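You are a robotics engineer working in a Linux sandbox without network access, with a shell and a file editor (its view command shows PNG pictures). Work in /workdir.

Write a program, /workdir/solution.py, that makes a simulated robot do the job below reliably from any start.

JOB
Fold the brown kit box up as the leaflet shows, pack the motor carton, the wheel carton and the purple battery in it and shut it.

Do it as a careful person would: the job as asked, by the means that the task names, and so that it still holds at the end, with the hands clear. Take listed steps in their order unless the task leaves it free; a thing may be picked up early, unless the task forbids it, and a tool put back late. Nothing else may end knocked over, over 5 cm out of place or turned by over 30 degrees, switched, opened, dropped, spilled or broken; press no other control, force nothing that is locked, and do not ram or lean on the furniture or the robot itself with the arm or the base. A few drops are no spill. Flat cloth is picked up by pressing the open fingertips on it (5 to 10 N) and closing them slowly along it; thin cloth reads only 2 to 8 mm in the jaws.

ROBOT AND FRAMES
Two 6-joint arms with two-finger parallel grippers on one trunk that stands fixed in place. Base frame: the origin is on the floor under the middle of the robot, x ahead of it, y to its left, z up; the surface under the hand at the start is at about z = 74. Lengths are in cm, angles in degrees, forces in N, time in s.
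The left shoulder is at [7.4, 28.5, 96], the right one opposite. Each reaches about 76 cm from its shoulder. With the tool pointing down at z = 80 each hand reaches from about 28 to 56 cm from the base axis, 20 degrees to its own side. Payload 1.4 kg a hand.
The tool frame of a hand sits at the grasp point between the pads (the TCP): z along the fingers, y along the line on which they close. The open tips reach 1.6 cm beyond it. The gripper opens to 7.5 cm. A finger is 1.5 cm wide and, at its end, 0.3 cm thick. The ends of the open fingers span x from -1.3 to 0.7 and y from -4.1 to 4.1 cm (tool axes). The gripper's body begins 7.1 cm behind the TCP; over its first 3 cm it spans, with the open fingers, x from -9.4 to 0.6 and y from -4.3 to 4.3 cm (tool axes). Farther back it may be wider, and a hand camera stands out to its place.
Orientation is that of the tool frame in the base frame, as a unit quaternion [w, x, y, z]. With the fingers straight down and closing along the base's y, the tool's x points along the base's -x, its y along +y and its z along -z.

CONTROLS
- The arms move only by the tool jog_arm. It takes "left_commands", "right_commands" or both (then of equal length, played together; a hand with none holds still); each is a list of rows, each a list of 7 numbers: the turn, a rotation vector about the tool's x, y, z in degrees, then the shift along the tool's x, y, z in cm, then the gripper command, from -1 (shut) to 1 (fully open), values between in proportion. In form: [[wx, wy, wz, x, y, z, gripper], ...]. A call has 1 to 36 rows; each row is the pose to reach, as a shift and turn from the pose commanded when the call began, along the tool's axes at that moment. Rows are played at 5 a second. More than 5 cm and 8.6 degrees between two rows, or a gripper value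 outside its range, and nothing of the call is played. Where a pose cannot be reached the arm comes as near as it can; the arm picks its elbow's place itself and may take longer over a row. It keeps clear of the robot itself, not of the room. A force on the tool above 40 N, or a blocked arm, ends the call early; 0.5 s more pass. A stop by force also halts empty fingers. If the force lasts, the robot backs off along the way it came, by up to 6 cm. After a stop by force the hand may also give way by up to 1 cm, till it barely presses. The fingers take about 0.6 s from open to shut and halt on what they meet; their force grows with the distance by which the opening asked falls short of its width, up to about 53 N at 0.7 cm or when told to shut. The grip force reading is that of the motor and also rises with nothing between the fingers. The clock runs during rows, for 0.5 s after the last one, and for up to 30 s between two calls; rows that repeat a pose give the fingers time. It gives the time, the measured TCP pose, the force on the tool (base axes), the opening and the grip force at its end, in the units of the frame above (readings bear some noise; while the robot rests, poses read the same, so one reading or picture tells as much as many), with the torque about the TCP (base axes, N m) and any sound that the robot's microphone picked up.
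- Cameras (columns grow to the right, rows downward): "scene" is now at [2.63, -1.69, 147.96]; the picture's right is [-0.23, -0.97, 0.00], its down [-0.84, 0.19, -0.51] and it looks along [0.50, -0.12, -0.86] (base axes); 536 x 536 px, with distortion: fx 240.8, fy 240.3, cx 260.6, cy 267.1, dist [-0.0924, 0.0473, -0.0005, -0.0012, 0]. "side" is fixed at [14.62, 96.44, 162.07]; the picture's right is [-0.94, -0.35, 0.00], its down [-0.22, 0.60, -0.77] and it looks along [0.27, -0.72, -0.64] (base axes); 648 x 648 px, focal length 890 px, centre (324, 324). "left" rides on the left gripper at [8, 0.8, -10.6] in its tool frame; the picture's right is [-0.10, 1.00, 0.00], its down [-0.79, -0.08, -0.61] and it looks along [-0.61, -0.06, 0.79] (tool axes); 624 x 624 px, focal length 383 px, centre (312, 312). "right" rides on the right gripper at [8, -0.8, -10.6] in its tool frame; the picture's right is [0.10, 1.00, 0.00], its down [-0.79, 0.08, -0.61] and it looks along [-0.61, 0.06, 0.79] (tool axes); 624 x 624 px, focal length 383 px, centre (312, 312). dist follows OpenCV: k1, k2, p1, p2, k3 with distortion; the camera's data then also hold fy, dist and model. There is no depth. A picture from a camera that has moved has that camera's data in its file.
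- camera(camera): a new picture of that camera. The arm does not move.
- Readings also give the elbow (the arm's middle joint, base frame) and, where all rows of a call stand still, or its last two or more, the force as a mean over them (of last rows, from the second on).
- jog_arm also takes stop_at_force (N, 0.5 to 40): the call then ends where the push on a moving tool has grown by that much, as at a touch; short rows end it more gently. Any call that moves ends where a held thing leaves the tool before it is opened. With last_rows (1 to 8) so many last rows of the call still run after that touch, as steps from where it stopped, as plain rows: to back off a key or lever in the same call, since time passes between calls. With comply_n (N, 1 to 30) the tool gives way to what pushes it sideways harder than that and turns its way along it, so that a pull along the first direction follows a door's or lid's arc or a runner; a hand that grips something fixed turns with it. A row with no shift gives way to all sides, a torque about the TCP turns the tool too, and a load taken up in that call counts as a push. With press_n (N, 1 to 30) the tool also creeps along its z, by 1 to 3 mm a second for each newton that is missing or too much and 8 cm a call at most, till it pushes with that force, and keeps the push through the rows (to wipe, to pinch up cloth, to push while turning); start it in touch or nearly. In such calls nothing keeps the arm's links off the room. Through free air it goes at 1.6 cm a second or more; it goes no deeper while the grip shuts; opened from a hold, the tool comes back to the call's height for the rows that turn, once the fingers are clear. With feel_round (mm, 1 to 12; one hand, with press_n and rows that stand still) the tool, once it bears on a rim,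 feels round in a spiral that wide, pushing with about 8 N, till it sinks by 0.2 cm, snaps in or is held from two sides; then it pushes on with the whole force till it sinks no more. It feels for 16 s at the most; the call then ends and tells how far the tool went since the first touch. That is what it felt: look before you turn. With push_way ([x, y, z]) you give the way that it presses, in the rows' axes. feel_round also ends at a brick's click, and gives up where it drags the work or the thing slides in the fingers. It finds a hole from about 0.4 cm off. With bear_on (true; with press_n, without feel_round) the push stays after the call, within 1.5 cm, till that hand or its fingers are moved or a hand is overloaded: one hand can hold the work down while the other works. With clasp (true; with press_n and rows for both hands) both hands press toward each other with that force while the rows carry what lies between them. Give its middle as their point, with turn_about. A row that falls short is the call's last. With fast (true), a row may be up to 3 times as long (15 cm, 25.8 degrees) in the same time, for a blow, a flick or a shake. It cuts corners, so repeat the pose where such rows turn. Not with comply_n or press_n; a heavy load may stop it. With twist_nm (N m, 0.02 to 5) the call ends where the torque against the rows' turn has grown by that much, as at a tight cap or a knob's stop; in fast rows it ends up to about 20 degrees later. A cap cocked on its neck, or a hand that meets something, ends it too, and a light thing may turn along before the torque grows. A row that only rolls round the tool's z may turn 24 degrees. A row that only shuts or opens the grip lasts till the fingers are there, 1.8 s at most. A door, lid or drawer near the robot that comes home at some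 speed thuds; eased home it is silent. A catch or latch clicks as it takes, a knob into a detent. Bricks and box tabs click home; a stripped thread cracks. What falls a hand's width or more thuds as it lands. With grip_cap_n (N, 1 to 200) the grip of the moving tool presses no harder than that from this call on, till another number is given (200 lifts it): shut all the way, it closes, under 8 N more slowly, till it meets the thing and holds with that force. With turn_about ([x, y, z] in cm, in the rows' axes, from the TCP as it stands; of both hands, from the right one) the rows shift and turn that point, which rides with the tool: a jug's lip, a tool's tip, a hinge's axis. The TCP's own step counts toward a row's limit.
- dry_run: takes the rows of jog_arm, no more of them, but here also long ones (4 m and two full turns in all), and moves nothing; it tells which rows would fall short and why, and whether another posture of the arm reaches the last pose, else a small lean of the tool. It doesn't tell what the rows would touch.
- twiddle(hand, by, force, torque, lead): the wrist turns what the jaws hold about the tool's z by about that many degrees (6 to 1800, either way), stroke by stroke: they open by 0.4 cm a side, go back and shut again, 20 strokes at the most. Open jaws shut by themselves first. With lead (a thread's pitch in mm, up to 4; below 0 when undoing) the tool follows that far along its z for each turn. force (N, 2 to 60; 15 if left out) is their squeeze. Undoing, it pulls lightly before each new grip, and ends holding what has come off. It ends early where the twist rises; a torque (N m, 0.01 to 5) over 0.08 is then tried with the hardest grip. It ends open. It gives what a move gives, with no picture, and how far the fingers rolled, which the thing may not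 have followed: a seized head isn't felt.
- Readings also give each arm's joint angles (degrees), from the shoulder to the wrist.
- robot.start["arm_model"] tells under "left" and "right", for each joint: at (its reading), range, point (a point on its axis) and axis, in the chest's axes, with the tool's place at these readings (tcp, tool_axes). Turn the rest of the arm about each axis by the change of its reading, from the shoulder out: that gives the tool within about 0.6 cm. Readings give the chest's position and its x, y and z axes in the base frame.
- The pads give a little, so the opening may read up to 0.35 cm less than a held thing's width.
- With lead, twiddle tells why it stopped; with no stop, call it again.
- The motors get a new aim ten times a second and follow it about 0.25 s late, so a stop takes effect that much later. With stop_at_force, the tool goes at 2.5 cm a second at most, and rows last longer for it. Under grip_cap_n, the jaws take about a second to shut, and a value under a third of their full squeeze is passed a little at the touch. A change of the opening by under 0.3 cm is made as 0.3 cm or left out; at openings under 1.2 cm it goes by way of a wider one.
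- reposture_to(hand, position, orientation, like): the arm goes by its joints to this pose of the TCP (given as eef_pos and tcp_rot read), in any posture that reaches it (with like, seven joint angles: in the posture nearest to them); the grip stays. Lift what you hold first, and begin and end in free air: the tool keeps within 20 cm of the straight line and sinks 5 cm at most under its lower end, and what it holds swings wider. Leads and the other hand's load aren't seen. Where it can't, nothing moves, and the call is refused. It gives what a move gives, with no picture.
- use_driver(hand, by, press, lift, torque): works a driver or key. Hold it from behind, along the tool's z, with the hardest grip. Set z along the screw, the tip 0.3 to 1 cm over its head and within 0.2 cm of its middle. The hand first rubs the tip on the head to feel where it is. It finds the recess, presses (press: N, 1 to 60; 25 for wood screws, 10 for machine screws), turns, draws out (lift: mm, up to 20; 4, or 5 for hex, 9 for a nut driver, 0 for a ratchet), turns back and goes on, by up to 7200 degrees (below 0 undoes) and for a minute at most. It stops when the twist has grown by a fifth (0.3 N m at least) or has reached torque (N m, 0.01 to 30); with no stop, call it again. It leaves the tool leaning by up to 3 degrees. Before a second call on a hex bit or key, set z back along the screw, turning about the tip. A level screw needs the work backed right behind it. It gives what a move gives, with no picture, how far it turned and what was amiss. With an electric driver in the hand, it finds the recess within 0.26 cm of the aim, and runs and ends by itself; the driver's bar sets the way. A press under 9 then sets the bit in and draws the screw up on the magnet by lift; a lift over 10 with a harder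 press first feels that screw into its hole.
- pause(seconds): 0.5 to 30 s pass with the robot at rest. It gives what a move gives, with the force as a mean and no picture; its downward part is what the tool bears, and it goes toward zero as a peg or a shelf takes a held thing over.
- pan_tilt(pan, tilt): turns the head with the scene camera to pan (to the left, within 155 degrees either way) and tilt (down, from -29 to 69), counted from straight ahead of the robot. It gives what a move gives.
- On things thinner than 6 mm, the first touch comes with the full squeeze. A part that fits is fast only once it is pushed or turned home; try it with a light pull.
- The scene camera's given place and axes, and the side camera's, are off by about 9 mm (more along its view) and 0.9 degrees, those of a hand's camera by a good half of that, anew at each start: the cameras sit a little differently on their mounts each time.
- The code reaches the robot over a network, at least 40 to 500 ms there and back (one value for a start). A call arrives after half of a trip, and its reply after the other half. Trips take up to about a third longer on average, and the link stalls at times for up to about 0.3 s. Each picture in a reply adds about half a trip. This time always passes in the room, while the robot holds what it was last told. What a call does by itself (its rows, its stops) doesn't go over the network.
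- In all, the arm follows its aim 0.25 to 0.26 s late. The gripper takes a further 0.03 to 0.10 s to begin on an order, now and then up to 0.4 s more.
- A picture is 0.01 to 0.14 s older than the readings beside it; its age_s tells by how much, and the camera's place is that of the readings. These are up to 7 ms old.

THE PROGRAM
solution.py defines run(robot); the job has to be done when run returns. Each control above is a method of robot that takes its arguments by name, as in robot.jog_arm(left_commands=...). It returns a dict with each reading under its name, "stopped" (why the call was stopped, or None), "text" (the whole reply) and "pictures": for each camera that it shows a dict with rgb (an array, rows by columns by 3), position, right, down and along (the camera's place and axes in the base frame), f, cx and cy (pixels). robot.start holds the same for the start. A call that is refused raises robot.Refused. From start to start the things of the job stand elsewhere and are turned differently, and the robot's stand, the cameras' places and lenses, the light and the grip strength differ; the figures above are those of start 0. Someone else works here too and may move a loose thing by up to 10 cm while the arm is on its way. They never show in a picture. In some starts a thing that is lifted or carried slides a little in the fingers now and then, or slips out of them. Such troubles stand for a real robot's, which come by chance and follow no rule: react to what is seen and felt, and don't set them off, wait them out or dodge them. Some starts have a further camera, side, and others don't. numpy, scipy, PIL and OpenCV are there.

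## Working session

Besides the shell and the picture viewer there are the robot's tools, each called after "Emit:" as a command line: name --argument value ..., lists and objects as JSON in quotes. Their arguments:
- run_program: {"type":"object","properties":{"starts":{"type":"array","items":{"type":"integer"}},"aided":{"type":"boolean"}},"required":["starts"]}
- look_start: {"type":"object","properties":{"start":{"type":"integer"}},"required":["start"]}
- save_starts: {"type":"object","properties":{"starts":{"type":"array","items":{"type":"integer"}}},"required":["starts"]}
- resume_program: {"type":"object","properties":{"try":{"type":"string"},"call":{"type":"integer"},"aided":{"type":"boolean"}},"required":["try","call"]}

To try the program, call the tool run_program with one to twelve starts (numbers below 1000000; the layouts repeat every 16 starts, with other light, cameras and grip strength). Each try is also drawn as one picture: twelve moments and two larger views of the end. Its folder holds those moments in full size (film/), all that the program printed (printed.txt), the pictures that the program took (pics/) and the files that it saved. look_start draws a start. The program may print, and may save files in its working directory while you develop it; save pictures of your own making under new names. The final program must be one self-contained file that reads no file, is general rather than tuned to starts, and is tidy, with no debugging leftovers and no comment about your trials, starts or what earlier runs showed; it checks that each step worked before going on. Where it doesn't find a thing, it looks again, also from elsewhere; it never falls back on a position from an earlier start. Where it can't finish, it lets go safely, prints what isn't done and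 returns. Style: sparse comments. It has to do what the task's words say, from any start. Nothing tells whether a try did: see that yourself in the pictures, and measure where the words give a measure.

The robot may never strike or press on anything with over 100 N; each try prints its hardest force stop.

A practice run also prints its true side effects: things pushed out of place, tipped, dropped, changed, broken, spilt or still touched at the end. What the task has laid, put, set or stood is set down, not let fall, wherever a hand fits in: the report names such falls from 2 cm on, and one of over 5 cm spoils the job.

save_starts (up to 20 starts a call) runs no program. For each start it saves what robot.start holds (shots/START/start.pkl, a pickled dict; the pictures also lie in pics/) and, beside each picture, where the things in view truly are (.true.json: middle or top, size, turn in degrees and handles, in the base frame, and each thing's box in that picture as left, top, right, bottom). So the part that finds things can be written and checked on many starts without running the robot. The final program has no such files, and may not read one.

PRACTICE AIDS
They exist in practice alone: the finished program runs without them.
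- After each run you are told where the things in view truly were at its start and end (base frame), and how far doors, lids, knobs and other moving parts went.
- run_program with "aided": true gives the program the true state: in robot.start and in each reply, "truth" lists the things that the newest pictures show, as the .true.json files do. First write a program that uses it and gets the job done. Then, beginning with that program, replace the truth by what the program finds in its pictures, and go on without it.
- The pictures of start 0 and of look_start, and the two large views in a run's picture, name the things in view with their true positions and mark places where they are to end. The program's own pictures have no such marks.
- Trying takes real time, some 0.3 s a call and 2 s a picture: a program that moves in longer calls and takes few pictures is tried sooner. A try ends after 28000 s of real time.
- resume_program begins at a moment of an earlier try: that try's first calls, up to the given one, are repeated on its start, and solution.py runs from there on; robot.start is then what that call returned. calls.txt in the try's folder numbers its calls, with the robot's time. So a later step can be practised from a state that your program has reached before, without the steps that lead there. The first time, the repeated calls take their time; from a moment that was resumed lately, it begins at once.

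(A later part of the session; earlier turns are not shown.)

Emit:
run_program --starts '[100,101,102,103,104,105,106,107,108,109,110,111]' --aided true

```text
start 100: the program ran to its end; ended at 1247 s after 492 calls; force stops 0; side effects: none; picture: runs/156_start100/film.png
truly, at the start (base frame, cm): brown kit box middle [34.0, 10.4, 74.1], turned -9.0 degrees; motor carton middle [45.7, -20.4, 75.9], turned -107.0 degrees; brown kit box inside top [34.0, 10.6, 74.3], turned -9.0 degrees; wheel carton middle [38.6, -17.9, 75.6], turned -107.0 degrees; purple battery middle [31.5, -15.4, 75.2], turned -112.0 degrees; blue parts tray middle [38.6, -17.9, 74.6], turned -109.0 degrees; brown kit box inner wall middle [31.5, -5.9, 74.1], turned to 0.0 degrees (shut 90.0, open 0.0); brown kit box left side middle [22.5, 12.1, 74.1], turned to 0.0 degrees (shut 90.0, open 0.0); brown kit box wall top middle [31.9, -3.3, 74.1], turned to -0.0 degrees (shut 90.0, open 0.0); brown kit box left front ear middle [20.9, 1.0, 74.1], turned to -0.0 degrees (shut 90.0, open 0.0); brown kit box front wall middle [32.3, -0.6, 74.1], turned to -0.0 degrees (shut 90.0, open 0.0); brown kit box right front ear middle [43.7, -2.5, 74.1], turned to -0.0 degrees (shut 90.0, open 0.0); brown kit box left back ear middle [24.2, 23.0, 74.1], turned to 0.0 degrees (shut 90.0, open 0.0); brown kit box back wall middle [35.6, 21.3, 74.1], turned to -0.0 degrees (shut 90.0, open 0.0); brown kit box right side middle [45.4, 8.6, 74.1], turned to 0.0 degrees (shut 90.0, open 0.0); brown kit box right back ear middle [47.0, 19.5, 74.1], turned to 0.0 degrees (shut 90.0, open 0.0)
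truly, at the end (base frame, cm): brown kit box middle [40.8, 8.6, 74.1], turned -2.0 degrees; motor carton middle [44.5, 9.1, 75.8], turned -92.0 degrees; brown kit box inside top [40.8, 8.7, 74.3], turned -2.0 degrees; wheel carton middle [37.3, 12.0, 75.5], turned -92.0 degrees; purple battery middle [36.9, 5.7, 75.1], turned -92.0 degrees; brown kit box wall top middle [40.5, 0.2, 79.0], turned to 80.9 degrees (shut 90.0, open 0.0); brown kit box left front ear middle [34.3, 0.4, 76.6], turned to 89.6 degrees (shut 90.0, open 0.0); brown kit box lid flap middle [40.6, 1.1, 77.2], turned to 87.6 degrees (shut 90.0, open 0.0); brown kit box front wall middle [40.5, -0.1, 76.6], turned to 89.5 degrees (shut 90.0, open 0.0); brown kit box inner wall middle [40.6, 0.6, 76.7], turned to 98.2 degrees (shut 90.0, open 0.0); brown kit box left back ear middle [34.6, 17.1, 76.6], turned to 89.8 degrees (shut 90.0, open 0.0); brown kit box back wall middle [41.0, 17.3, 76.6], turned to 87.4 degrees (shut 90.0, open 0.0); brown kit box lid middle [40.8, 9.3, 79.0], turned to 92.0 degrees (shut 90.0, open 0.0); brown kit box left lid wing middle [32.3, 9.2, 77.2], turned to 94.8 degrees (shut 90.0, open 0.0); brown kit box left side middle [31.6, 8.8, 76.6], turned to 89.6 degrees (shut 90.0, open 0.0); brown kit box right front ear middle [46.8, 0.1, 76.6], turned to 89.6 degrees (shut 90.0, open 0.0)
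truly, parts that move: brown kit box inner wall turns from 90 (shut) to 0 (open) degrees: 0 at the start, 0 to 110.8 on the way, 98.2 at the end; brown kit box left side turns from 90 (shut) to 0 (open) degrees: 0 at the start, 0 to 147.6 on the way, 89.6 at the end; brown kit box wall top turns from 90 (shut) to 0 (open) degrees: -0 at the start, -0 to 97.7 on the way, 80.9 at the end; brown kit box left front ear turns from 90 (shut) to 0 (open) degrees: -0 at the start, -27.8 to 169.2 on the way, 89.6 at the end; brown kit box front wall turns from 90 (shut) to 0 (open) degrees: -0 at the start, -0.1 to 90.6 on the way, 89.5 at the end; brown kit box right front ear turns from 90 (shut) to 0 (open) degrees: -0 at the start, -38.3 to 172 on the way, 89.6 at the end; brown kit box left back ear turns from 90 (shut) to 0 (open) degrees: 0 at the start, -27.8 to 171.9 on the way, 89.8 at the end; brown kit box back wall turns from 90 (shut) to 0 (open) degrees: -0 at the start, -0.1 to 90.6 on the way, 87.4 at the end

start 101: the program ran to its end; ended at 1190 s after 488 calls; force stops 0; side effects: none; picture: runs/156_start101/film.png
truly, at the start (base frame, cm): brown kit box middle [51.5, 9.0, 74.1], turned 26.0 degrees; motor carton middle [52.6, -17.8, 75.9], turned 80.0 degrees; brown kit box inside top [51.4, 9.2, 74.3], turned 26.0 degrees; wheel carton middle [59.9, -19.4, 75.6], turned 80.0 degrees; purple battery middle [67.3, -20.9, 75.2], turned 75.0 degrees; brown kit box left back ear middle [36.3, 13.9, 74.1], turned to 0.0 degrees (shut 90.0, open 0.0); brown kit box left lid wing middle [32.4, 24.2, 74.1], turned to 0.0 degrees (shut 90.0, open 0.0); brown kit box left side middle [41.0, 4.0, 74.1], turned to 0.0 degrees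 (shut 90.0, open 0.0); brown kit box back wall middle [46.7, 19.0, 74.1], turned to -0.0 degrees (shut 90.0, open 0.0); brown kit box lid middle [42.1, 28.5, 74.1], turned to 0.0 degrees (shut 90.0, open 0.0); brown kit box left front ear middle [45.9, -6.1, 74.1], turned to -0.0 degrees (shut 90.0, open 0.0); brown kit box lid flap middle [37.7, 37.6, 74.1], turned to 0.0 degrees (shut 90.0, open 0.0); brown kit box front wall middle [56.3, -1.0, 74.1], turned to -0.0 degrees (shut 90.0, open 0.0); brown kit box right back ear middle [57.1, 24.0, 74.1], turned to 0.0 degrees (shut 90.0, open 0.0); brown kit box right lid wing middle [51.5, 33.4, 74.1], turned to 0.0 degrees (shut 90.0, open 0.0); brown kit box wall top middle [57.5, -3.4, 74.1], turned to -0.0 degrees (shut 90.0, open 0.0)
truly, at the end (base frame, cm): brown kit box middle [42.8, 8.8, 74.1], turned 2.0 degrees; motor carton middle [46.1, 9.9, 75.8], turned 92.0 degrees; brown kit box inside top [42.8, 9.0, 74.3], turned 2.0 degrees; wheel carton middle [39.1, 11.8, 75.5], turned -179.0 degrees; purple battery middle [39.2, 6.2, 75.1], turned 92.0 degrees; brown kit box wall top middle [43.1, 0.5, 79.0], turned to 81.3 degrees (shut 90.0, open 0.0); brown kit box left front ear middle [36.8, 0.3, 76.6], turned to 89.6 degrees (shut 90.0, open 0.0); brown kit box lid flap middle [43.1, 1.3, 77.1], turned to 87.3 degrees (shut 90.0, open 0.0); brown kit box front wall middle [43.1, 0.2, 76.6], turned to 89.5 degrees (shut 90.0, open 0.0); brown kit box inner wall middle [43.1, 0.9, 76.7], turned to 97.8 degrees (shut 90.0, open 0.0); brown kit box left back ear middle [36.1, 17.0, 76.6], turned to 89.4 degrees (shut 90.0, open 0.0); brown kit box back wall middle [42.5, 17.6, 76.6], turned to 87.4 degrees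 (shut 90.0, open 0.0); brown kit box lid middle [42.8, 9.6, 79.0], turned to 92.2 degrees (shut 90.0, open 0.0); brown kit box left lid wing middle [34.2, 9.0, 77.1], turned to 94.1 degrees (shut 90.0, open 0.0); brown kit box right front ear middle [49.3, 0.7, 76.6], turned to 89.6 degrees (shut 90.0, open 0.0); brown kit box left side middle [33.7, 8.6, 76.6], turned to 89.7 degrees (shut 90.0, open 0.0)
truly, parts that move: brown kit box left back ear turns from 90 (shut) to 0 (open) degrees: 0 at the start, -28.8 to 172 on the way, 89.4 at the end; brown kit box left lid wing turns from 90 (shut) to 0 (open) degrees: 0 at the start, 0 to 170.6 on the way, 94.1 at the end; brown kit box left side turns from 90 (shut) to 0 (open) degrees: 0 at the start, -0.1 to 148.3 on the way, 89.7 at the end; brown kit box back wall turns from 90 (shut) to 0 (open) degrees: -0 at the start, -1.8 to 90.6 on the way, 87.4 at the end; brown kit box lid turns from 90 (shut) to 0 (open) degrees: 0 at the start, -1.7 to 94.8 on the way, 92.2 at the end; brown kit box left front ear turns from 90 (shut) to 0 (open) degrees: -0 at the start, -28.2 to 169.9 on the way, 89.6 at the end; brown kit box lid flap turns from 90 (shut) to 0 (open) degrees: 0 at the start, -8.2 to 123.7 on the way, 87.3 at the end; brown kit box front wall turns from 90 (shut) to 0 (open) degrees: -0 at the start, -0.1 to 90.6 on the way, 89.5 at the end

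start 102: the program ran to its end; ended at 1302 s after 506 calls; force stops 0; side effects: none; picture: runs/156_start102/film.png
truly, at the start (base frame, cm): brown kit box middle [48.2, 13.8, 74.1], turned 9.0 degrees; motor carton middle [59.6, -24.6, 75.9], turned -139.0 degrees; brown kit box inside top [48.1, 13.9, 74.3], turned 9.0 degrees; wheel carton middle [55.0, -18.7, 75.6], turned -139.0 degrees; purple battery middle [50.3, -12.9, 75.2], turned -144.0 degrees; brown kit box left side middle [36.7, 12.0, 74.1], turned to 0.0 degrees (shut 90.0, open 0.0); brown kit box left front ear middle [38.4, 0.9, 74.1], turned to -0.0 degrees (shut 90.0, open 0.0); brown kit box left back ear middle [35.1, 22.9, 74.1], turned to 0.0 degrees (shut 90.0, open 0.0); brown kit box front wall middle [49.8, 2.8, 74.1], turned to -0.0 degrees (shut 90.0, open 0.0); brown kit box wall top middle [50.2, 0.1, 74.1], turned to -0.0 degrees (shut 90.0, open 0.0); blue parts tray middle [55.0, -18.7, 74.6], turned -141.0 degrees; brown kit box back wall middle [46.5, 24.7, 74.1], turned to -0.0 degrees (shut 90.0, open 0.0); brown kit box inner wall middle [50.6, -2.6, 74.1], turned to 0.0 degrees (shut 90.0, open 0.0); brown kit box left lid wing middle [34.4, 33.9, 74.1], turned to 0.0 degrees (shut 90.0, open 0.0); brown kit box right side middle [59.6, 15.5, 74.1], turned to 0.0 degrees (shut 90.0, open 0.0); brown kit box lid middle [44.9, 35.1, 74.1], turned to 0.0 degrees (shut 90.0, open 0.0)
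truly, at the end (base frame, cm): brown kit box middle [42.9, 8.1, 74.1], turned -1.0 degrees; motor carton middle [46.0, 9.4, 75.8], turned -90.0 degrees; brown kit box inside top [43.0, 8.2, 74.3], turned -1.0 degrees; wheel carton middle [39.2, 11.1, 75.5], turned -1.0 degrees; purple battery middle [39.4, 5.4, 75.1], turned -91.0 degrees; brown kit box wall top middle [42.9, -0.3, 79.0], turned to 83.8 degrees (shut 90.0, open 0.0); brown kit box left front ear middle [36.6, -0.2, 76.6], turned to 89.6 degrees (shut 90.0, open 0.0); brown kit box front wall middle [42.9, -0.6, 76.6], turned to 89.4 degrees (shut 90.0, open 0.0); brown kit box lid flap middle [42.9, 0.6, 77.0], turned to 86.9 degrees (shut 90.0, open 0.0); brown kit box inner wall middle [42.9, 0.1, 76.7], turned to 95.3 degrees (shut 90.0, open 0.0); brown kit box left back ear middle [36.6, 16.5, 76.6], turned to 89.4 degrees (shut 90.0, open 0.0); brown kit box back wall middle [43.0, 16.8, 76.6], turned to 87.4 degrees (shut 90.0, open 0.0); brown kit box lid middle [43.0, 8.8, 78.9], turned to 92.7 degrees (shut 90.0, open 0.0); brown kit box left lid wing middle [34.4, 8.6, 77.1], turned to 93.7 degrees (shut 90.0, open 0.0); brown kit box left side middle [33.8, 8.2, 76.6], turned to 89.6 degrees (shut 90.0, open 0.0); brown kit box right front ear middle [49.0, -0.3, 76.5], turned to 89.6 degrees (shut 90.0, open 0.0)
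truly, parts that move: brown kit box left side turns from 90 (shut) to 0 (open) degrees: 0 at the start, 0 to 148.9 on the way, 89.6 at the end; brown kit box left front ear turns from 90 (shut) to 0 (open) degrees: -0 at the start, -31.3 to 167.6 on the way, 89.6 at the end; brown kit box left back ear turns from 90 (shut) to 0 (open) degrees: 0 at the start, -31.9 to 170.8 on the way, 89.4 at the end; brown kit box front wall turns from 90 (shut) to 0 (open) degrees: -0 at the start, -0.1 to 90.6 on the way, 89.4 at the end; brown kit box wall top turns from 90 (shut) to 0 (open) degrees: -0 at the start, -0 to 98.2 on the way, 83.8 at the end; brown kit box back wall turns from 90 (shut) to 0 (open) degrees: -0 at the start, -0 to 90.6 on the way, 87.4 at the end; brown kit box inner wall turns from 90 (shut) to 0 (open) degrees: 0 at the start, 0 to 108.1 on the way, 95.3 at the end; brown kit box left lid wing turns from 90 (shut) to 0 (open) degrees: 0 at the start, 0 to 169.7 on the way, 93.7 at the end

start 103: the program ran to its end; ended at 1140 s after 459 calls; force stops 0; side effects: none; picture: runs/156_start103/film.png
truly, at the start (base frame, cm): brown kit box middle [40.4, 7.0, 74.1], turned -10.0 degrees; motor carton middle [48.2, -26.7, 75.9], turned -36.0 degrees; brown kit box inside top [40.4, 7.2, 74.3], turned -10.0 degrees; wheel carton middle [43.6, -32.7, 75.6], turned -36.0 degrees; purple battery middle [39.0, -38.6, 75.2], turned -41.0 degrees; brown kit box left front ear middle [27.0, -2.1, 74.1], turned to -0.0 degrees (shut 90.0, open 0.0); brown kit box left side middle [29.0, 9.0, 74.1], turned to 0.0 degrees (shut 90.0, open 0.0); brown kit box front wall middle [38.4, -3.9, 74.1], turned to -0.0 degrees (shut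 90.0, open 0.0); brown kit box wall top middle [38.0, -6.6, 74.1], turned to -0.0 degrees (shut 90.0, open 0.0); brown kit box inner wall middle [37.5, -9.2, 74.1], turned to 0.0 degrees (shut 90.0, open 0.0); brown kit box left back ear middle [30.9, 19.9, 74.1], turned to 0.0 degrees (shut 90.0, open 0.0); brown kit box back wall middle [42.3, 17.9, 74.1], turned to -0.0 degrees (shut 90.0, open 0.0); brown kit box right front ear middle [49.8, -6.0, 74.1], turned to -0.0 degrees (shut 90.0, open 0.0); blue parts tray middle [43.6, -32.7, 74.6], turned -38.0 degrees; brown kit box right side middle [51.8, 5.0, 74.1], turned to 0.0 degrees (shut 90.0, open 0.0); brown kit box left lid wing middle [33.7, 30.5, 74.1], turned to 0.0 degrees (shut 90.0, open 0.0)
truly, at the end (base frame, cm): brown kit box middle [39.7, 9.3, 74.1], turned -1.0 degrees; motor carton middle [43.0, 9.6, 75.8], turned 88.0 degrees; brown kit box inside top [39.7, 9.5, 74.3], turned -1.0 degrees; wheel carton middle [35.9, 13.0, 75.5], turned 0.0 degrees; purple battery middle [35.6, 6.0, 75.1], turned 89.0 degrees; brown kit box wall top middle [39.5, 1.0, 79.0], turned to 80.9 degrees (shut 90.0, open 0.0); brown kit box left front ear middle [33.3, 1.1, 76.6], turned to 89.6 degrees (shut 90.0, open 0.0); brown kit box lid flap middle [39.5, 1.8, 77.3], turned to 88.0 degrees (shut 90.0, open 0.0); brown kit box front wall middle [39.5, 0.6, 76.6], turned to 89.5 degrees (shut 90.0, open 0.0); brown kit box inner wall middle [39.5, 1.4, 76.7], turned to 98.1 degrees (shut 90.0, open 0.0); brown kit box left back ear middle [33.4, 17.8, 76.6], turned to 89.4 degrees (shut 90.0, open 0.0); brown kit box back wall middle [39.8, 18.1, 76.6], turned to 87.3 degrees (shut 90.0, open 0.0); brown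 kit box lid middle [39.7, 10.0, 79.1], turned to 91.5 degrees (shut 90.0, open 0.0); brown kit box left lid wing middle [31.1, 9.9, 77.3], turned to 93.9 degrees (shut 90.0, open 0.0); brown kit box right front ear middle [45.8, 0.9, 76.6], turned to 89.6 degrees (shut 90.0, open 0.0); brown kit box left side middle [30.5, 9.5, 76.6], turned to 89.6 degrees (shut 90.0, open 0.0)
truly, parts that move: brown kit box left front ear turns from 90 (shut) to 0 (open) degrees: -0 at the start, -29.8 to 168.2 on the way, 89.6 at the end; brown kit box left side turns from 90 (shut) to 0 (open) degrees: 0 at the start, 0 to 148.6 on the way, 89.6 at the end; brown kit box front wall turns from 90 (shut) to 0 (open) degrees: -0 at the start, -0.1 to 90.6 on the way, 89.5 at the end; brown kit box wall top turns from 90 (shut) to 0 (open) degrees: -0 at the start, -0 to 97.7 on the way, 80.9 at the end; brown kit box inner wall turns from 90 (shut) to 0 (open) degrees: 0 at the start, 0 to 110.7 on the way, 98.1 at the end; brown kit box left back ear turns from 90 (shut) to 0 (open) degrees: 0 at the start, -30.4 to 169.5 on the way, 89.4 at the end; brown kit box back wall turns from 90 (shut) to 0 (open) degrees: -0 at the start, -3.1 to 90.5 on the way, 87.3 at the end; brown kit box right front ear turns from 90 (shut) to 0 (open) degrees: -0 at the start, -37.3 to 172 on the way, 89.6 at the end

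start 104: the program ran to its end; ended at 1453 s after 603 calls; force stops 1, the hardest at 40 N; side effects: none; picture: runs/156_start104/film.png
truly, at the start (base frame, cm): brown kit box middle [34.3, 9.9, 74.1], turned 4.0 degrees; motor carton middle [51.2, -14.2, 75.9], turned -49.0 degrees; brown kit box inside top [34.3, 10.0, 74.3], turned 4.0 degrees; wheel carton middle [45.4, -18.9, 75.6], turned -49.0 degrees; purple battery middle [39.5, -23.6, 75.2], turned -54.0 degrees; brown kit box left side middle [22.7, 9.1, 74.1], turned to 0.0 degrees (shut 90.0, open 0.0); brown kit box left front ear middle [23.5, -2.1, 74.1], turned to -0.0 degrees (shut 90.0, open 0.0); brown kit box front wall middle [35.0, -1.2, 74.1], turned to -0.0 degrees (shut 90.0, open 0.0); brown kit box wall top middle [35.2, -3.9, 74.1], turned to -0.0 degrees (shut 90.0, open 0.0); blue parts tray middle [45.4, -18.9, 74.6], turned -51.0 degrees; brown kit box inner wall middle [35.3, -6.6, 74.1], turned to 0.0 degrees (shut 90.0, open 0.0); brown kit box left back ear middle [22.0, 20.1, 74.1], turned to 0.0 degrees (shut 90.0, open 0.0); brown kit box back wall middle [33.6, 20.9, 74.1], turned to -0.0 degrees (shut 90.0, open 0.0); brown kit box right side middle [45.8, 10.6, 74.1], turned to 0.0 degrees (shut 90.0, open 0.0); brown kit box right front ear middle [46.5, -0.6, 74.1], turned to -0.0 degrees (shut 90.0, open 0.0); brown kit box right back ear middle [45.1, 21.6, 74.1], turned to 0.0 degrees (shut 90.0, open 0.0)
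truly, at the end (base frame, cm): brown kit box middle [38.1, 9.5, 74.1], turned -1.0 degrees; motor carton middle [42.0, 9.2, 75.8], turned 89.0 degrees; brown kit box inside top [38.2, 9.7, 74.3], turned -1.0 degrees; wheel carton middle [34.8, 12.4, 75.5], turned 0.0 degrees; brown kit box wall top middle [38.0, 1.2, 79.0], turned to 81.4 degrees (shut 90.0, open 0.0); brown kit box left front ear middle [31.8, 1.3, 76.6], turned to 89.6 degrees (shut 90.0, open 0.0); brown kit box lid flap middle [38.1, 2.0, 77.4], turned to 88.0 degrees (shut 90.0, open 0.0); brown kit box front wall middle [38.0, 0.9, 76.6], turned to 89.5 degrees (shut 90.0, open 0.0); brown kit box inner wall middle [38.0, 1.6, 76.7], turned to 97.6 degrees (shut 90.0, open 0.0); brown kit box left back ear middle [31.8, 18.0, 76.6], turned to 89.5 degrees (shut 90.0, open 0.0); brown kit box back wall middle [38.3, 18.3, 76.6], turned to 87.3 degrees (shut 90.0, open 0.0); brown kit box lid middle [38.2, 10.3, 79.1], turned to 91.4 degrees (shut 90.0, open 0.0); brown kit box left lid wing middle [29.6, 10.0, 77.3], turned to 93.9 degrees (shut 90.0, open 0.0); brown kit box left side middle [29.0, 9.7, 76.6], turned to 89.6 degrees (shut 90.0, open 0.0); brown kit box right front ear middle [44.3, 1.1, 76.6], turned to 89.6 degrees (shut 90.0, open 0.0); brown kit box right back ear middle [44.7, 17.8, 76.6], turned to 89.5 degrees (shut 90.0, open 0.0)
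truly, parts that move: brown kit box left side turns from 90 (shut) to 0 (open) degrees: 0 at the start, 0 to 148.3 on the way, 89.6 at the end; brown kit box left front ear turns from 90 (shut) to 0 (open) degrees: -0 at the start, -28.5 to 170.7 on the way, 89.6 at the end; brown kit box front wall turns from 90 (shut) to 0 (open) degrees: -0 at the start, -0.1 to 90.6 on the way, 89.5 at the end; brown kit box wall top turns from 90 (shut) to 0 (open) degrees: -0 at the start, -0 to 98.1 on the way, 81.4 at the end; brown kit box inner wall turns from 90 (shut) to 0 (open) degrees: 0 at the start, 0 to 109.1 on the way, 97.6 at the end; brown kit box left back ear turns from 90 (shut) to 0 (open) degrees: 0 at the start, -29.1 to 169.3 on the way, 89.5 at the end; brown kit box back wall turns from 90 (shut) to 0 (open) degrees: -0 at the start, -0.1 to 90.6 on the way, 87.3 at the end; brown kit box right side turns from 90 (shut) to 0 (open) degrees: 0 at the start, 0 to 150.8 on the way, 89.7 at the end

start 105: the program ran to its end; ended at 1232 s after 491 calls; force stops 1, the hardest at 40 N; side effects: none; picture: runs/156_start105/film.png
truly, at the start (base frame, cm): brown kit box middle [32.0, 17.7, 74.1], turned 15.0 degrees; motor carton middle [36.7, -10.0, 75.9], turned 21.0 degrees; brown kit box inside top [31.9, 17.9, 74.3], turned 15.0 degrees; wheel carton middle [39.2, -17.1, 75.6], turned 21.0 degrees; purple battery middle [41.8, -24.1, 75.2], turned 16.0 degrees; brown kit box right side middle [43.1, 20.7, 74.1], turned to 0.0 degrees (shut 90.0, open 0.0); brown kit box front wall middle [34.8, 7.0, 74.1], turned to -0.0 degrees (shut 90.0, open 0.0); blue parts tray middle [39.2, -17.1, 74.6], turned 19.0 degrees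; brown kit box inner wall middle [36.2, 1.8, 74.1], turned to 0.0 degrees (shut 90.0, open 0.0); brown kit box wall top middle [35.5, 4.4, 74.1], turned to -0.0 degrees (shut 90.0, open 0.0); brown kit box right front ear middle [46.0, 9.8, 74.1], turned to -0.0 degrees (shut 90.0, open 0.0); brown kit box back wall middle [29.1, 28.4, 74.1], turned to -0.0 degrees (shut 90.0, open 0.0); brown kit box left side middle [20.8, 14.7, 74.1], turned to 0.0 degrees (shut 90.0, open 0.0); brown kit box left front ear middle [23.7, 3.9, 74.1], turned to -0.0 degrees (shut 90.0, open 0.0); brown kit box right back ear middle [40.3, 31.3, 74.1], turned to 0.0 degrees (shut 90.0, open 0.0); brown kit box left back ear middle [18.0, 25.4, 74.1], turned to 0.0 degrees (shut 90.0, open 0.0)
truly, at the end (base frame, cm): brown kit box middle [38.5, 9.7, 74.1], turned 0.0 degrees; motor carton middle [41.8, 10.2, 75.8], turned 89.0 degrees; brown kit box inside top [38.5, 9.8, 74.3], turned 0.0 degrees; wheel carton middle [34.7, 12.6, 75.5], turned -1.0 degrees; purple battery middle [34.6, 6.5, 75.1], turned 89.0 degrees; brown kit box wall top middle [38.4, 1.3, 79.0], turned to 81.8 degrees (shut 90.0, open 0.0); brown kit box left front ear middle [32.2, 1.4, 76.6], turned to 89.6 degrees (shut 90.0, open 0.0); brown kit box lid flap middle [38.4, 2.2, 77.2], turned to 87.7 degrees (shut 90.0, open 0.0); brown kit box front wall middle [38.4, 1.0, 76.6], turned to 89.5 degrees (shut 90.0, open 0.0); brown kit box inner wall middle [38.4, 1.7, 76.7], turned to 97.3 degrees (shut 90.0, open 0.0); brown kit box left back ear middle [32.1, 18.1, 76.6], turned to 89.4 degrees (shut 90.0, open 0.0); brown kit box back wall middle [38.5, 18.5, 76.6], turned to 87.3 degrees (shut 90.0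, open 0.0); brown kit box lid middle [38.5, 10.4, 79.1], turned to 91.8 degrees (shut 90.0, open 0.0); brown kit box left lid wing middle [29.9, 10.1, 77.2], turned to 94.1 degrees (shut 90.0, open 0.0); brown kit box left side middle [29.3, 9.8, 76.6], turned to 89.7 degrees (shut 90.0, open 0.0); brown kit box right front ear middle [44.6, 1.3, 76.6], turned to 89.6 degrees (shut 90.0, open 0.0)
truly, parts that move: brown kit box right side turns from 90 (shut) to 0 (open) degrees: 0 at the start, 0 to 147.9 on the way, 89.6 at the end; brown kit box front wall turns from 90 (shut) to 0 (open) degrees: -0 at the start, -0.2 to 90.6 on the way, 89.5 at the end; brown kit box inner wall turns from 90 (shut) to 0 (open) degrees: 0 at the start, -0.1 to 109.5 on the way, 97.3 at the end; brown kit box wall top turns from 90 (shut) to 0 (open) degrees: -0 at the start, -0 to 97.7 on the way, 81.8 at the end; brown kit box right front ear turns from 90 (shut) to 0 (open) degrees: -0 at the start, -27.8 to 172 on the way, 89.6 at the end; brown kit box back wall turns from 90 (shut) to 0 (open) degrees: -0 at the start, -0.9 to 90.6 on the way, 87.3 at the end; brown kit box left side turns from 90 (shut) to 0 (open) degrees: 0 at the start, 0 to 149 on the way, 89.7 at the end; brown kit box left front ear turns from 90 (shut) to 0 (open) degrees: -0 at the start, -32 to 161.8 on the way, 89.6 at the end

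start 106: the program ran to its end; ended at 1108 s after 441 calls; force stops 0; side effects: none; picture: runs/156_start106/film.png
truly, at the start (base frame, cm): brown kit box middle [38.6, 7.5, 74.1], turned -8.0 degrees; motor carton middle [35.8, -18.6, 75.9], turned -16.0 degrees; brown kit box inside top [38.7, 7.7, 74.3], turned -8.0 degrees; wheel carton middle [33.5, -25.8, 75.6], turned -16.0 degrees; purple battery middle [31.2, -32.9, 75.2], turned -21.0 degrees; blue parts tray middle [33.5, -25.8, 74.6], turned -18.0 degrees; brown kit box left front ear middle [25.7, -2.1, 74.1], turned to -0.0 degrees (shut 90.0, open 0.0); brown kit box left side middle [27.2, 9.1, 74.1], turned to 0.0 degrees (shut 90.0, open 0.0); brown kit box inner wall middle [36.4, -8.8, 74.1], turned to 0.0 degrees (shut 90.0, open 0.0); brown kit box front wall middle [37.1, -3.5, 74.1], turned to -0.0 degrees (shut 90.0, open 0.0); brown kit box wall top middle [36.8, -6.2, 74.1], turned to -0.0 degrees (shut 90.0, open 0.0); brown kit box left back ear middle [28.7, 20.0, 74.1], turned to 0.0 degrees (shut 90.0, open 0.0); brown kit box back wall middle [40.1, 18.5, 74.1], turned to -0.0 degrees (shut 90.0, open 0.0); brown kit box right front ear middle [48.6, -5.2, 74.1], turned to -0.0 degrees (shut 90.0, open 0.0); brown kit box right side middle [50.1, 6.0, 74.1], turned to 0.0 degrees (shut 90.0, open 0.0); brown kit box left lid wing middle [31.1, 30.7, 74.1], turned to 0.0 degrees (shut 90.0, open 0.0)
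truly, at the end (base frame, cm): brown kit box middle [38.9, 8.8, 74.1], turned -1.0 degrees; motor carton middle [42.5, 9.2, 75.8], turned 89.0 degrees; brown kit box inside top [38.9, 9.0, 74.3], turned -1.0 degrees; wheel carton middle [35.3, 11.7, 75.5], turned -1.0 degrees; purple battery middle [35.0, 5.7, 75.1], turned -1.0 degrees; brown kit box wall top middle [38.8, 0.5, 79.0], turned to 81.6 degrees (shut 90.0, open 0.0); brown kit box left front ear middle [32.6, 0.5, 76.6], turned to 89.6 degrees (shut 90.0, open 0.0); brown kit box lid flap middle [38.8, 1.3, 77.1], turned to 87.3 degrees (shut 90.0, open 0.0); brown kit box front wall middle [38.8, 0.1, 76.6], turned to 89.5 degrees (shut 90.0, open 0.0); brown kit box inner wall middle [38.8, 0.8, 76.7], turned to 97.4 degrees (shut 90.0, open 0.0); brown kit box left back ear middle [32.6, 17.2, 76.6], turned to 90.0 degrees (shut 90.0, open 0.0); brown kit box back wall middle [39.0, 17.6, 76.6], turned to 87.4 degrees (shut 90.0, open 0.0); brown kit box lid middle [38.9, 9.5, 79.0], turned to 92.3 degrees (shut 90.0, open 0.0); brown kit box right front ear middle [45.1, 0.4, 76.6], turned to 89.6 degrees (shut 90.0, open 0.0); brown kit box left lid wing middle [30.4, 9.3, 77.1], turned to 93.9 degrees (shut 90.0, open 0.0); brown kit box left side middle [29.8, 8.9, 76.6], turned to 89.6 degrees (shut 90.0, open 0.0)
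truly, parts that move: brown kit box left front ear turns from 90 (shut) to 0 (open) degrees: -0 at the start, -29.2 to 169 on the way, 89.6 at the end; brown kit box left side turns from 90 (shut) to 0 (open) degrees: 0 at the start, 0 to 148.5 on the way, 89.6 at the end; brown kit box inner wall turns from 90 (shut) to 0 (open) degrees: 0 at the start, 0 to 109.9 on the way, 97.4 at the end; brown kit box front wall turns from 90 (shut) to 0 (open) degrees: -0 at the start, -0.3 to 90.6 on the way, 89.5 at the end; brown kit box wall top turns from 90 (shut) to 0 (open) degrees: -0 at the start, -0 to 97.9 on the way, 81.6 at the end; brown kit box left back ear turns from 90 (shut) to 0 (open) degrees: 0 at the start, -29.8 to 172 on the way, 90 at the end; brown kit box back wall turns from 90 (shut) to 0 (open) degrees: -0 at the start, -0.1 to 90.6 on the way, 87.4 at the end; brown kit box right front ear turns from 90 (shut) to 0 (open) degrees: -0 at the start, -27.8 to 172 on the way, 89.6 at the end

start 107: the program ran to its end; ended at 1121 s after 448 calls; force stops 0; side effects: none; picture: runs/156_start107/film.png
truly, at the start (base frame, cm): brown kit box middle [38.7, 5.2, 74.1], turned 9.0 degrees; motor carton middle [48.6, -21.8, 75.9], turned -85.0 degrees; brown kit box inside top [38.7, 5.4, 74.3], turned 9.0 degrees; wheel carton middle [41.2, -22.2, 75.6], turned -85.0 degrees; purple battery middle [33.7, -22.6, 75.2], turned -90.0 degrees; brown kit box left side middle [27.3, 3.4, 74.1], turned to 0.0 degrees (shut 90.0, open 0.0); blue parts tray middle [41.2, -22.2, 74.6], turned -87.0 degrees; brown kit box left back ear middle [25.6, 14.3, 74.1], turned to 0.0 degrees (shut 90.0, open 0.0); brown kit box left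 front ear middle [29.0, -7.7, 74.1], turned to -0.0 degrees (shut 90.0, open 0.0); brown kit box inner wall middle [41.3, -11.1, 74.1], turned to 0.0 degrees (shut 90.0, open 0.0); brown kit box back wall middle [37.0, 16.2, 74.1], turned to -0.0 degrees (shut 90.0, open 0.0); brown kit box wall top middle [40.9, -8.4, 74.1], turned to -0.0 degrees (shut 90.0, open 0.0); brown kit box front wall middle [40.4, -5.7, 74.1], turned to -0.0 degrees (shut 90.0, open 0.0); brown kit box left lid wing middle [24.9, 25.3, 74.1], turned to 0.0 degrees (shut 90.0, open 0.0); brown kit box right side middle [50.1, 7.0, 74.1], turned to 0.0 degrees (shut 90.0, open 0.0); brown kit box lid middle [35.4, 26.6, 74.1], turned to 0.0 degrees (shut 90.0, open 0.0)
truly, at the end (base frame, cm): brown kit box middle [39.9, 10.4, 74.1], turned 0.0 degrees; motor carton middle [43.2, 11.9, 75.8], turned -91.0 degrees; brown kit box inside top [39.9, 10.6, 74.3], turned 0.0 degrees; wheel carton middle [36.2, 13.5, 75.5], turned 0.0 degrees; purple battery middle [36.1, 7.5, 75.1], turned -90.0 degrees; brown kit box wall top middle [39.8, 2.1, 79.0], turned to 80.4 degrees (shut 90.0, open 0.0); brown kit box left front ear middle [33.6, 2.1, 76.6], turned to 89.6 degrees (shut 90.0, open 0.0); brown kit box front wall middle [39.8, 1.7, 76.6], turned to 89.5 degrees (shut 90.0, open 0.0); brown kit box lid flap middle [39.8, 2.9, 76.9], turned to 86.8 degrees (shut 90.0, open 0.0); brown kit box inner wall middle [39.8, 2.4, 76.7], turned to 98.6 degrees (shut 90.0, open 0.0); brown kit box left back ear middle [33.5, 18.8, 76.6], turned to 89.6 degrees (shut 90.0, open 0.0); brown kit box back wall middle [40.0, 19.2, 76.6], turned to 87.4 degrees (shut 90.0, open 0.0); brown kit box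 lid middle [39.9, 11.1, 78.9], turned to 92.9 degrees (shut 90.0, open 0.0); brown kit box left lid wing middle [31.4, 10.9, 77.0], turned to 94.6 degrees (shut 90.0, open 0.0); brown kit box right front ear middle [46.1, 2.0, 76.6], turned to 89.6 degrees (shut 90.0, open 0.0); brown kit box left side middle [30.7, 10.5, 76.6], turned to 89.6 degrees (shut 90.0, open 0.0)
truly, parts that move: brown kit box left side turns from 90 (shut) to 0 (open) degrees: 0 at the start, 0 to 147.6 on the way, 89.6 at the end; brown kit box left back ear turns from 90 (shut) to 0 (open) degrees: 0 at the start, -27.8 to 172 on the way, 89.6 at the end; brown kit box left front ear turns from 90 (shut) to 0 (open) degrees: -0 at the start, -27.8 to 169.6 on the way, 89.6 at the end; brown kit box inner wall turns from 90 (shut) to 0 (open) degrees: 0 at the start, 0 to 110.4 on the way, 98.6 at the end; brown kit box back wall turns from 90 (shut) to 0 (open) degrees: -0 at the start, -0 to 90.6 on the way, 87.4 at the end; brown kit box wall top turns from 90 (shut) to 0 (open) degrees: -0 at the start, -0 to 97.7 on the way, 80.4 at the end; brown kit box front wall turns from 90 (shut) to 0 (open) degrees: -0 at the start, -0.1 to 90.6 on the way, 89.5 at the end; brown kit box left lid wing turns from 90 (shut) to 0 (open) degrees: 0 at the start, 0 to 171.5 on the way, 94.6 at the end

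start 108: the program ran to its end; ended at 1305 s after 468 calls; force stops 0; side effects: none; picture: runs/156_start108/film.png
truly, at the start (base frame, cm): brown kit box middle [35.8, 12.6, 74.1], turned 23.0 degrees; motor carton middle [41.6, -19.6, 75.9], turned -9.0 degrees; brown kit box inside top [35.7, 12.8, 74.3], turned 23.0 degrees; wheel carton middle [40.1, -26.9, 75.6], turned -9.0 degrees; purple battery middle [38.7, -34.3, 75.2], turned -14.0 degrees; brown kit box left side middle [25.1, 8.0, 74.1], turned to 0.0 degrees (shut 90.0, open 0.0); brown kit box front wall middle [40.2, 2.4, 74.1], turned to -0.0 degrees (shut 90.0, open 0.0); brown kit box left front ear middle [29.6, -2.3, 74.1], turned to -0.0 degrees (shut 90.0, open 0.0); brown kit box wall top middle [41.2, -0.1, 74.1], turned to -0.0 degrees (shut 90.0, open 0.0); blue parts tray middle [40.1, -26.9, 74.6], turned -11.0 degrees; brown kit box inner wall middle [42.3, -2.5, 74.1], turned to -0.0 degrees (shut 90.0, open 0.0); brown kit box back wall middle [31.4, 22.8, 74.1], turned to -0.0 degrees (shut 90.0, open 0.0); brown kit box left back ear middle [20.8, 18.2, 74.1], turned to 0.0 degrees (shut 90.0, open 0.0); brown kit box right side middle [46.4, 17.2, 74.1], turned to 0.0 degrees (shut 90.0, open 0.0); brown kit box right front ear middle [50.8, 6.9, 74.1], turned to -0.0 degrees (shut 90.0, open 0.0); brown kit box right back ear middle [42.0, 27.3, 74.1], turned to 0.0 degrees (shut 90.0, open 0.0)
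truly, at the end (base frame, cm): brown kit box middle [39.7, 9.5, 74.1], turned -1.0 degrees; motor carton middle [43.1, 10.0, 75.8], turned -1.0 degrees; brown kit box inside top [39.7, 9.7, 74.3], turned -1.0 degrees; wheel carton middle [35.9, 12.5, 75.5], turned -1.0 degrees; purple battery middle [35.4, 6.5, 75.1], turned -2.0 degrees; brown kit box wall top middle [39.5, 1.2, 79.0], turned to 81.2 degrees (shut 90.0, open 0.0); brown kit box left front ear middle [33.2, 1.3, 76.6], turned to 89.6 degrees (shut 90.0, open 0.0); brown kit box lid flap middle [39.5, 2.0, 77.0], turned to 87.1 degrees (shut 90.0, open 0.0); brown kit box front wall middle [39.5, 0.9, 76.6], turned to 89.5 degrees (shut 90.0, open 0.0); brown kit box inner wall middle [39.5, 1.6, 76.7], turned to 97.8 degrees (shut 90.0, open 0.0); brown kit box left back ear middle [33.4, 18.0, 76.6], turned to 89.8 degrees (shut 90.0, open 0.0); brown kit box back wall middle [39.9, 18.3, 76.6], turned to 87.4 degrees (shut 90.0, open 0.0); brown kit box lid middle [39.7, 10.3, 79.0], turned to 92.5 degrees (shut 90.0, open 0.0); brown kit box right front ear middle [45.7, 1.1, 76.6], turned to 89.6 degrees (shut 90.0, open 0.0); brown kit box left lid wing middle [31.2, 10.1, 77.1], turned to 96.0 degrees (shut 90.0, open 0.0); brown kit box left side middle [30.5, 9.8, 76.6], turned to 89.6 degrees (shut 90.0, open 0.0)
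truly, parts that move: brown kit box left side turns from 90 (shut) to 0 (open) degrees: 0 at the start, 0 to 149 on the way, 89.6 at the end; brown kit box front wall turns from 90 (shut) to 0 (open) degrees: -0 at the start, -0.3 to 90.6 on the way, 89.5 at the end; brown kit box left front ear turns from 90 (shut) to 0 (open) degrees: -0 at the start, -31.9 to 167.7 on the way, 89.6 at the end; brown kit box wall top turns from 90 (shut) to 0 (open) degrees: -0 at the start, -0 to 97.8 on the way, 81.2 at the end; brown kit box inner wall turns from 90 (shut) to 0 (open) degrees: -0 at the start, -0 to 110.2 on the way, 97.8 at the end; brown kit box back wall turns from 90 (shut) to 0 (open) degrees: -0 at the start, -0.1 to 90.6 on the way, 87.4 at the end; brown kit box left back ear turns from 90 (shut) to 0 (open) degrees: 0 at the start, -32.5 to 170.3 on the way, 89.8 at the end; brown kit box right side turns from 90 (shut) to 0 (open) degrees: 0 at the start, 0 to 149.5 on the way, 89.6 at the end

start 109: the program ran to its end; ended at 1289 s after 486 calls; force stops 0; side effects: none; picture: runs/156_start109/film.png
truly, at the start (base frame, cm): brown kit box middle [31.2, 11.1, 74.1], turned 12.0 degrees; motor carton middle [24.3, -20.2, 75.9], turned 25.0 degrees; brown kit box inside top [31.2, 11.3, 74.3], turned 12.0 degrees; wheel carton middle [27.2, -27.1, 75.6], turned 25.0 degrees; purple battery middle [30.2, -34.0, 75.2], turned 20.0 degrees; blue parts tray middle [27.2, -27.1, 74.6], turned 23.0 degrees; brown kit box left front ear middle [22.3, -2.2, 74.1], turned to -0.0 degrees (shut 90.0, open 0.0); brown kit box front wall middle [33.5, 0.3, 74.1], turned to -0.0 degrees (shut 90.0, open 0.0); brown kit box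 wall top middle [34.1, -2.4, 74.1], turned to -0.0 degrees (shut 90.0, open 0.0); brown kit box left side middle [19.9, 8.8, 74.1], turned to 0.0 degrees (shut 90.0, open 0.0); brown kit box inner wall middle [34.6, -5.0, 74.1], turned to 0.0 degrees (shut 90.0, open 0.0); brown kit box right front ear middle [44.9, 2.5, 74.1], turned to -0.0 degrees (shut 90.0, open 0.0); brown kit box right side middle [42.6, 13.5, 74.1], turned to 0.0 degrees (shut 90.0, open 0.0); brown kit box left back ear middle [17.7, 19.5, 74.1], turned to 0.0 degrees (shut 90.0, open 0.0); brown kit box back wall middle [29.0, 22.0, 74.1], turned to -0.0 degrees (shut 90.0, open 0.0); brown kit box right back ear middle [40.3, 24.3, 74.1], turned to 0.0 degrees (shut 90.0, open 0.0)
truly, at the end (base frame, cm): brown kit box middle [39.5, 9.2, 74.1], turned -2.0 degrees; motor carton middle [42.9, 9.5, 75.8], turned -4.0 degrees; brown kit box inside top [39.5, 9.3, 74.3], turned -2.0 degrees; wheel carton middle [35.9, 12.6, 75.5], turned 178.0 degrees; purple battery middle [35.0, 6.3, 75.1], turned 178.0 degrees; brown kit box wall top middle [39.2, 0.8, 79.0], turned to 81.3 degrees (shut 90.0, open 0.0); brown kit box left front ear middle [33.0, 1.1, 76.6], turned to 89.6 degrees (shut 90.0, open 0.0); brown kit box front wall middle [39.2, 0.5, 76.6], turned to 89.5 degrees (shut 90.0, open 0.0); brown kit box inner wall middle [39.2, 1.2, 76.7], turned to 97.8 degrees (shut 90.0, open 0.0); brown kit box lid flap middle [39.2, 1.7, 76.8], turned to 86.7 degrees (shut 90.0, open 0.0); brown kit box left back ear middle [33.4, 17.8, 76.6], turned to 89.6 degrees (shut 90.0, open 0.0); brown kit box back wall middle [39.8, 17.9, 76.6], turned to 87.4 degrees (shut 90.0, open 0.0);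 brown kit box lid middle [39.5, 9.9, 78.9], turned to 93.0 degrees (shut 90.0, open 0.0); brown kit box left lid wing middle [31.0, 9.9, 77.0], turned to 95.4 degrees (shut 90.0, open 0.0); brown kit box right front ear middle [45.4, 0.6, 76.6], turned to 89.6 degrees (shut 90.0, open 0.0); brown kit box left side middle [30.4, 9.5, 76.6], turned to 89.6 degrees (shut 90.0, open 0.0)
truly, parts that move: brown kit box left front ear turns from 90 (shut) to 0 (open) degrees: -0 at the start, -30.4 to 171.3 on the way, 89.6 at the end; brown kit box front wall turns from 90 (shut) to 0 (open) degrees: -0 at the start, -0.3 to 90.6 on the way, 89.5 at the end; brown kit box wall top turns from 90 (shut) to 0 (open) degrees: -0 at the start, -0 to 97.7 on the way, 81.3 at the end; brown kit box left side turns from 90 (shut) to 0 (open) degrees: 0 at the start, 0 to 148.7 on the way, 89.6 at the end; brown kit box inner wall turns from 90 (shut) to 0 (open) degrees: 0 at the start, 0 to 110.8 on the way, 97.8 at the end; brown kit box right front ear turns from 90 (shut) to 0 (open) degrees: -0 at the start, -36.2 to 172 on the way, 89.6 at the end; brown kit box right side turns from 90 (shut) to 0 (open) degrees: 0 at the start, 0 to 150 on the way, 89.6 at the end; brown kit box left back ear turns from 90 (shut) to 0 (open) degrees: 0 at the start, -31 to 169.6 on the way, 89.6 at the end

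start 110: the program ran to its end; ended at 1257 s after 483 calls; force stops 0; side effects: none; picture: runs/156_start110/film.png
truly, at the start (base frame, cm): brown kit box middle [49.5, 20.9, 74.1], turned 25.0 degrees; motor carton middle [43.9, -16.2, 75.9], turned 103.0 degrees; brown kit box inside top [49.5, 21.0, 74.3], turned 25.0 degrees; wheel carton middle [51.2, -14.8, 75.6], turned 103.0 degrees; purple battery middle [58.6, -13.3, 75.2], turned 98.0 degrees; brown kit box left side middle [39.0, 16.0, 74.1], turned to 0.0 degrees (shut 90.0, open 0.0); brown kit box left front ear middle [43.8, 5.8, 74.1], turned to -0.0 degrees (shut 90.0, open 0.0); brown kit box left back ear middle [34.4, 26.0, 74.1], turned to 0.0 degrees (shut 90.0, open 0.0); blue parts tray middle [51.2, -14.8, 74.6], turned 101.0 degrees; brown kit box front wall middle [54.2, 10.8, 74.1], turned to -0.0 degrees (shut 90.0, open 0.0); brown kit box wall top middle [55.3, 8.4, 74.1], turned to -0.0 degrees (shut 90.0, open 0.0); brown kit box back wall middle [44.9, 30.9, 74.1], turned to -0.0 degrees (shut 90.0, open 0.0); brown kit box left lid wing middle [30.7, 36.4, 74.1], turned to 0.0 degrees (shut 90.0, open 0.0); brown kit box inner wall middle [56.5, 5.9, 74.1], turned to 0.0 degrees (shut 90.0, open 0.0); brown kit box lid middle [40.5, 40.5, 74.1], turned to -0.0 degrees (shut 90.0, open 0.0); brown kit box right side middle [60.0, 25.7, 74.1], turned to 0.0 degrees (shut 90.0, open 0.0)
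truly, at the end (base frame, cm): brown kit box middle [42.6, 7.9, 74.1], turned 1.0 degrees; motor carton middle [45.7, 8.5, 75.8], turned 91.0 degrees; brown kit box inside top [42.6, 8.0, 74.3], turned 1.0 degrees; wheel carton middle [38.8, 10.5, 75.5], turned -179.0 degrees; purple battery middle [38.9, 4.6, 75.1], turned 91.0 degrees; brown kit box wall top middle [42.7, -0.5, 79.0], turned to 82.9 degrees (shut 90.0, open 0.0); brown kit box left front ear middle [36.4, -0.6, 76.6], turned to 89.6 degrees (shut 90.0, open 0.0); brown kit box front wall middle [42.7, -0.8, 76.6], turned to 89.4 degrees (shut 90.0, open 0.0); brown kit box inner wall middle [42.7, -0.1, 76.7], turned to 96.2 degrees (shut 90.0, open 0.0); brown kit box lid flap middle [42.7, 0.4, 76.7], turned to 86.3 degrees (shut 90.0, open 0.0); brown kit box left back ear middle [36.0, 16.1, 76.6], turned to 89.4 degrees (shut 90.0, open 0.0); brown kit box back wall middle [42.4, 16.6, 76.6], turned to 87.5 degrees (shut 90.0, open 0.0); brown kit box lid middle [42.5, 8.6, 78.8], turned to 93.4 degrees (shut 90.0, open 0.0); brown kit box left lid wing middle [34.0, 8.2, 77.0], turned to 95.2 degrees (shut 90.0, open 0.0); brown kit box right front ear middle [48.9, -0.4, 76.6], turned to 89.6 degrees (shut 90.0, open 0.0); brown kit box left side middle [33.4, 7.8, 76.6], turned to 89.6 degrees (shut 90.0, open 0.0)
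truly, parts that move: brown kit box left side turns from 90 (shut) to 0 (open) degrees: 0 at the start, 0 to 148.6 on the way, 89.6 at the end; brown kit box left front ear turns from 90 (shut) to 0 (open) degrees: -0 at the start, -29.7 to 169.8 on the way, 89.6 at the end; brown kit box left back ear turns from 90 (shut) to 0 (open) degrees: 0 at the start, -30.3 to 170.2 on the way, 89.4 at the end; brown kit box front wall turns from 90 (shut) to 0 (open) degrees: -0 at the start, -0.1 to 90.6 on the way, 89.4 at the end; brown kit box wall top turns from 90 (shut) to 0 (open) degrees: -0 at the start, -0 to 98.2 on the way, 82.9 at the end; brown kit box back wall turns from 90 (shut) to 0 (open) degrees: -0 at the start, -0.2 to 90.6 on the way, 87.5 at the end; brown kit box left lid wing turns from 90 (shut) to 0 (open) degrees: 0 at the start, 0 to 172 on the way, 95.2 at the end; brown kit box inner wall turns from 90 (shut) to 0 (open) degrees: 0 at the start, 0 to 108.8 on the way, 96.2 at the end

start 111: the program ran to its end; ended at 243 s after 72 calls; force stops 1, the hardest at 40 N; side effects: none; picture: runs/156_start111/film.png
truly, at the start (base frame, cm): brown kit box middle [44.2, 9.1, 74.1], turned 148.0 degrees; motor carton middle [54.3, -29.5, 75.9], turned -44.0 degrees; brown kit box inside top [44.1, 8.9, 74.3], turned 148.0 degrees; wheel carton middle [48.9, -34.6, 75.6], turned -44.0 degrees; purple battery middle [43.5, -39.8, 75.2], turned -49.0 degrees; brown kit box right back ear middle [28.6, 5.8, 74.1], turned to 0.0 degrees (shut 90.0, open 0.0); brown kit box right lid wing middle [23.6, -3.9, 74.1], turned to 0.0 degrees (shut 90.0, open 0.0); brown kit box right side middle [34.4, 15.2, 74.1], turned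 to 0.0 degrees (shut 90.0, open 0.0); brown kit box back wall middle [38.3, -0.3, 74.1], turned to -0.0 degrees (shut 90.0, open 0.0); brown kit box lid flap middle [27.4, -17.8, 74.1], turned to 0.0 degrees (shut 90.0, open 0.0); brown kit box lid middle [32.7, -9.3, 74.1], turned to -0.0 degrees (shut 90.0, open 0.0); brown kit box left lid wing middle [41.5, -15.1, 74.1], turned to 0.0 degrees (shut 90.0, open 0.0); brown kit box right front ear middle [40.4, 24.7, 74.1], turned to -0.0 degrees (shut 90.0, open 0.0); blue parts tray middle [48.9, -34.6, 74.6], turned -46.0 degrees; brown kit box left back ear middle [48.2, -6.4, 74.1], turned to 0.0 degrees (shut 90.0, open 0.0); brown kit box front wall middle [50.1, 18.5, 74.1], turned to -0.0 degrees (shut 90.0, open 0.0)
truly, at the end (base frame, cm): brown kit box middle [53.9, 23.8, 74.2], turned 67.0 degrees; motor carton middle [54.3, -29.5, 75.9], turned -44.0 degrees; brown kit box inside top [53.7, 23.8, 74.3], turned 67.0 degrees; wheel carton middle [48.9, -34.6, 75.6], turned -44.0 degrees; purple battery middle [43.5, -39.8, 75.2], turned -49.0 degrees; brown kit box lid flap middle [24.6, 36.0, 74.2], turned to 0.1 degrees (shut 90.0, open 0.0); brown kit box right lid wing middle [37.7, 42.0, 74.2], turned to 0.2 degrees (shut 90.0, open 0.0); brown kit box lid middle [33.9, 32.1, 74.1], turned to 0.0 degrees (shut 90.0, open 0.0); brown kit box left lid wing middle [29.5, 22.5, 74.2], turned to 0.3 degrees (shut 90.0, open 0.0); brown kit box back wall middle [43.6, 28.0, 74.2], turned to -0.0 degrees (shut 90.0, open 0.0); brown kit box right back ear middle [48.1, 38.7, 74.2], turned to 0.4 degrees (shut 90.0, open 0.0); blue parts tray middle [48.9, -34.6, 74.6], turned -46.0 degrees; brown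 kit box left back ear middle [39.2, 17.4, 74.2], turned to 0.5 degrees (shut 90.0, open 0.0); brown kit box right side middle [58.3, 34.4, 74.2], turned to 0.2 degrees (shut 90.0, open 0.0); brown kit box left side middle [49.4, 13.1, 74.2], turned to -0.0 degrees (shut 90.0, open 0.0)
truly, parts that move: brown kit box right back ear turns from 90 (shut) to 0 (open) degrees: 0 at the start, 0 to 0.5 on the way, 0.4 at the end; brown kit box right lid wing turns from 90 (shut) to 0 (open) degrees: 0 at the start, 0 to 0.2 on the way, 0.2 at the end; brown kit box right side turns from 90 (shut) to 0 (open) degrees: 0 at the start, 0 to 0.2 on the way, 0.2 at the end; brown kit box back wall turns from 90 (shut) to 0 (open) degrees: -0 at the start, -0.1 to 0.1 on the way, -0 at the end; brown kit box lid flap turns from 90 (shut) to 0 (open) degrees: 0 at the start, 0 to 0.1 on the way, 0.1 at the end; brown kit box lid turns from 90 (shut) to 0 (open) degrees: -0 at the start, -0.1 to 0.1 on the way, 0 at the end; brown kit box left lid wing turns from 90 (shut) to 0 (open) degrees: 0 at the start, 0 to 0.3 on the way, 0.3 at the end; brown kit box right front ear turns from 90 (shut) to 0 (open) degrees: -0 at the start, -0 to 0.1 on the way, 0.1 at the end
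```

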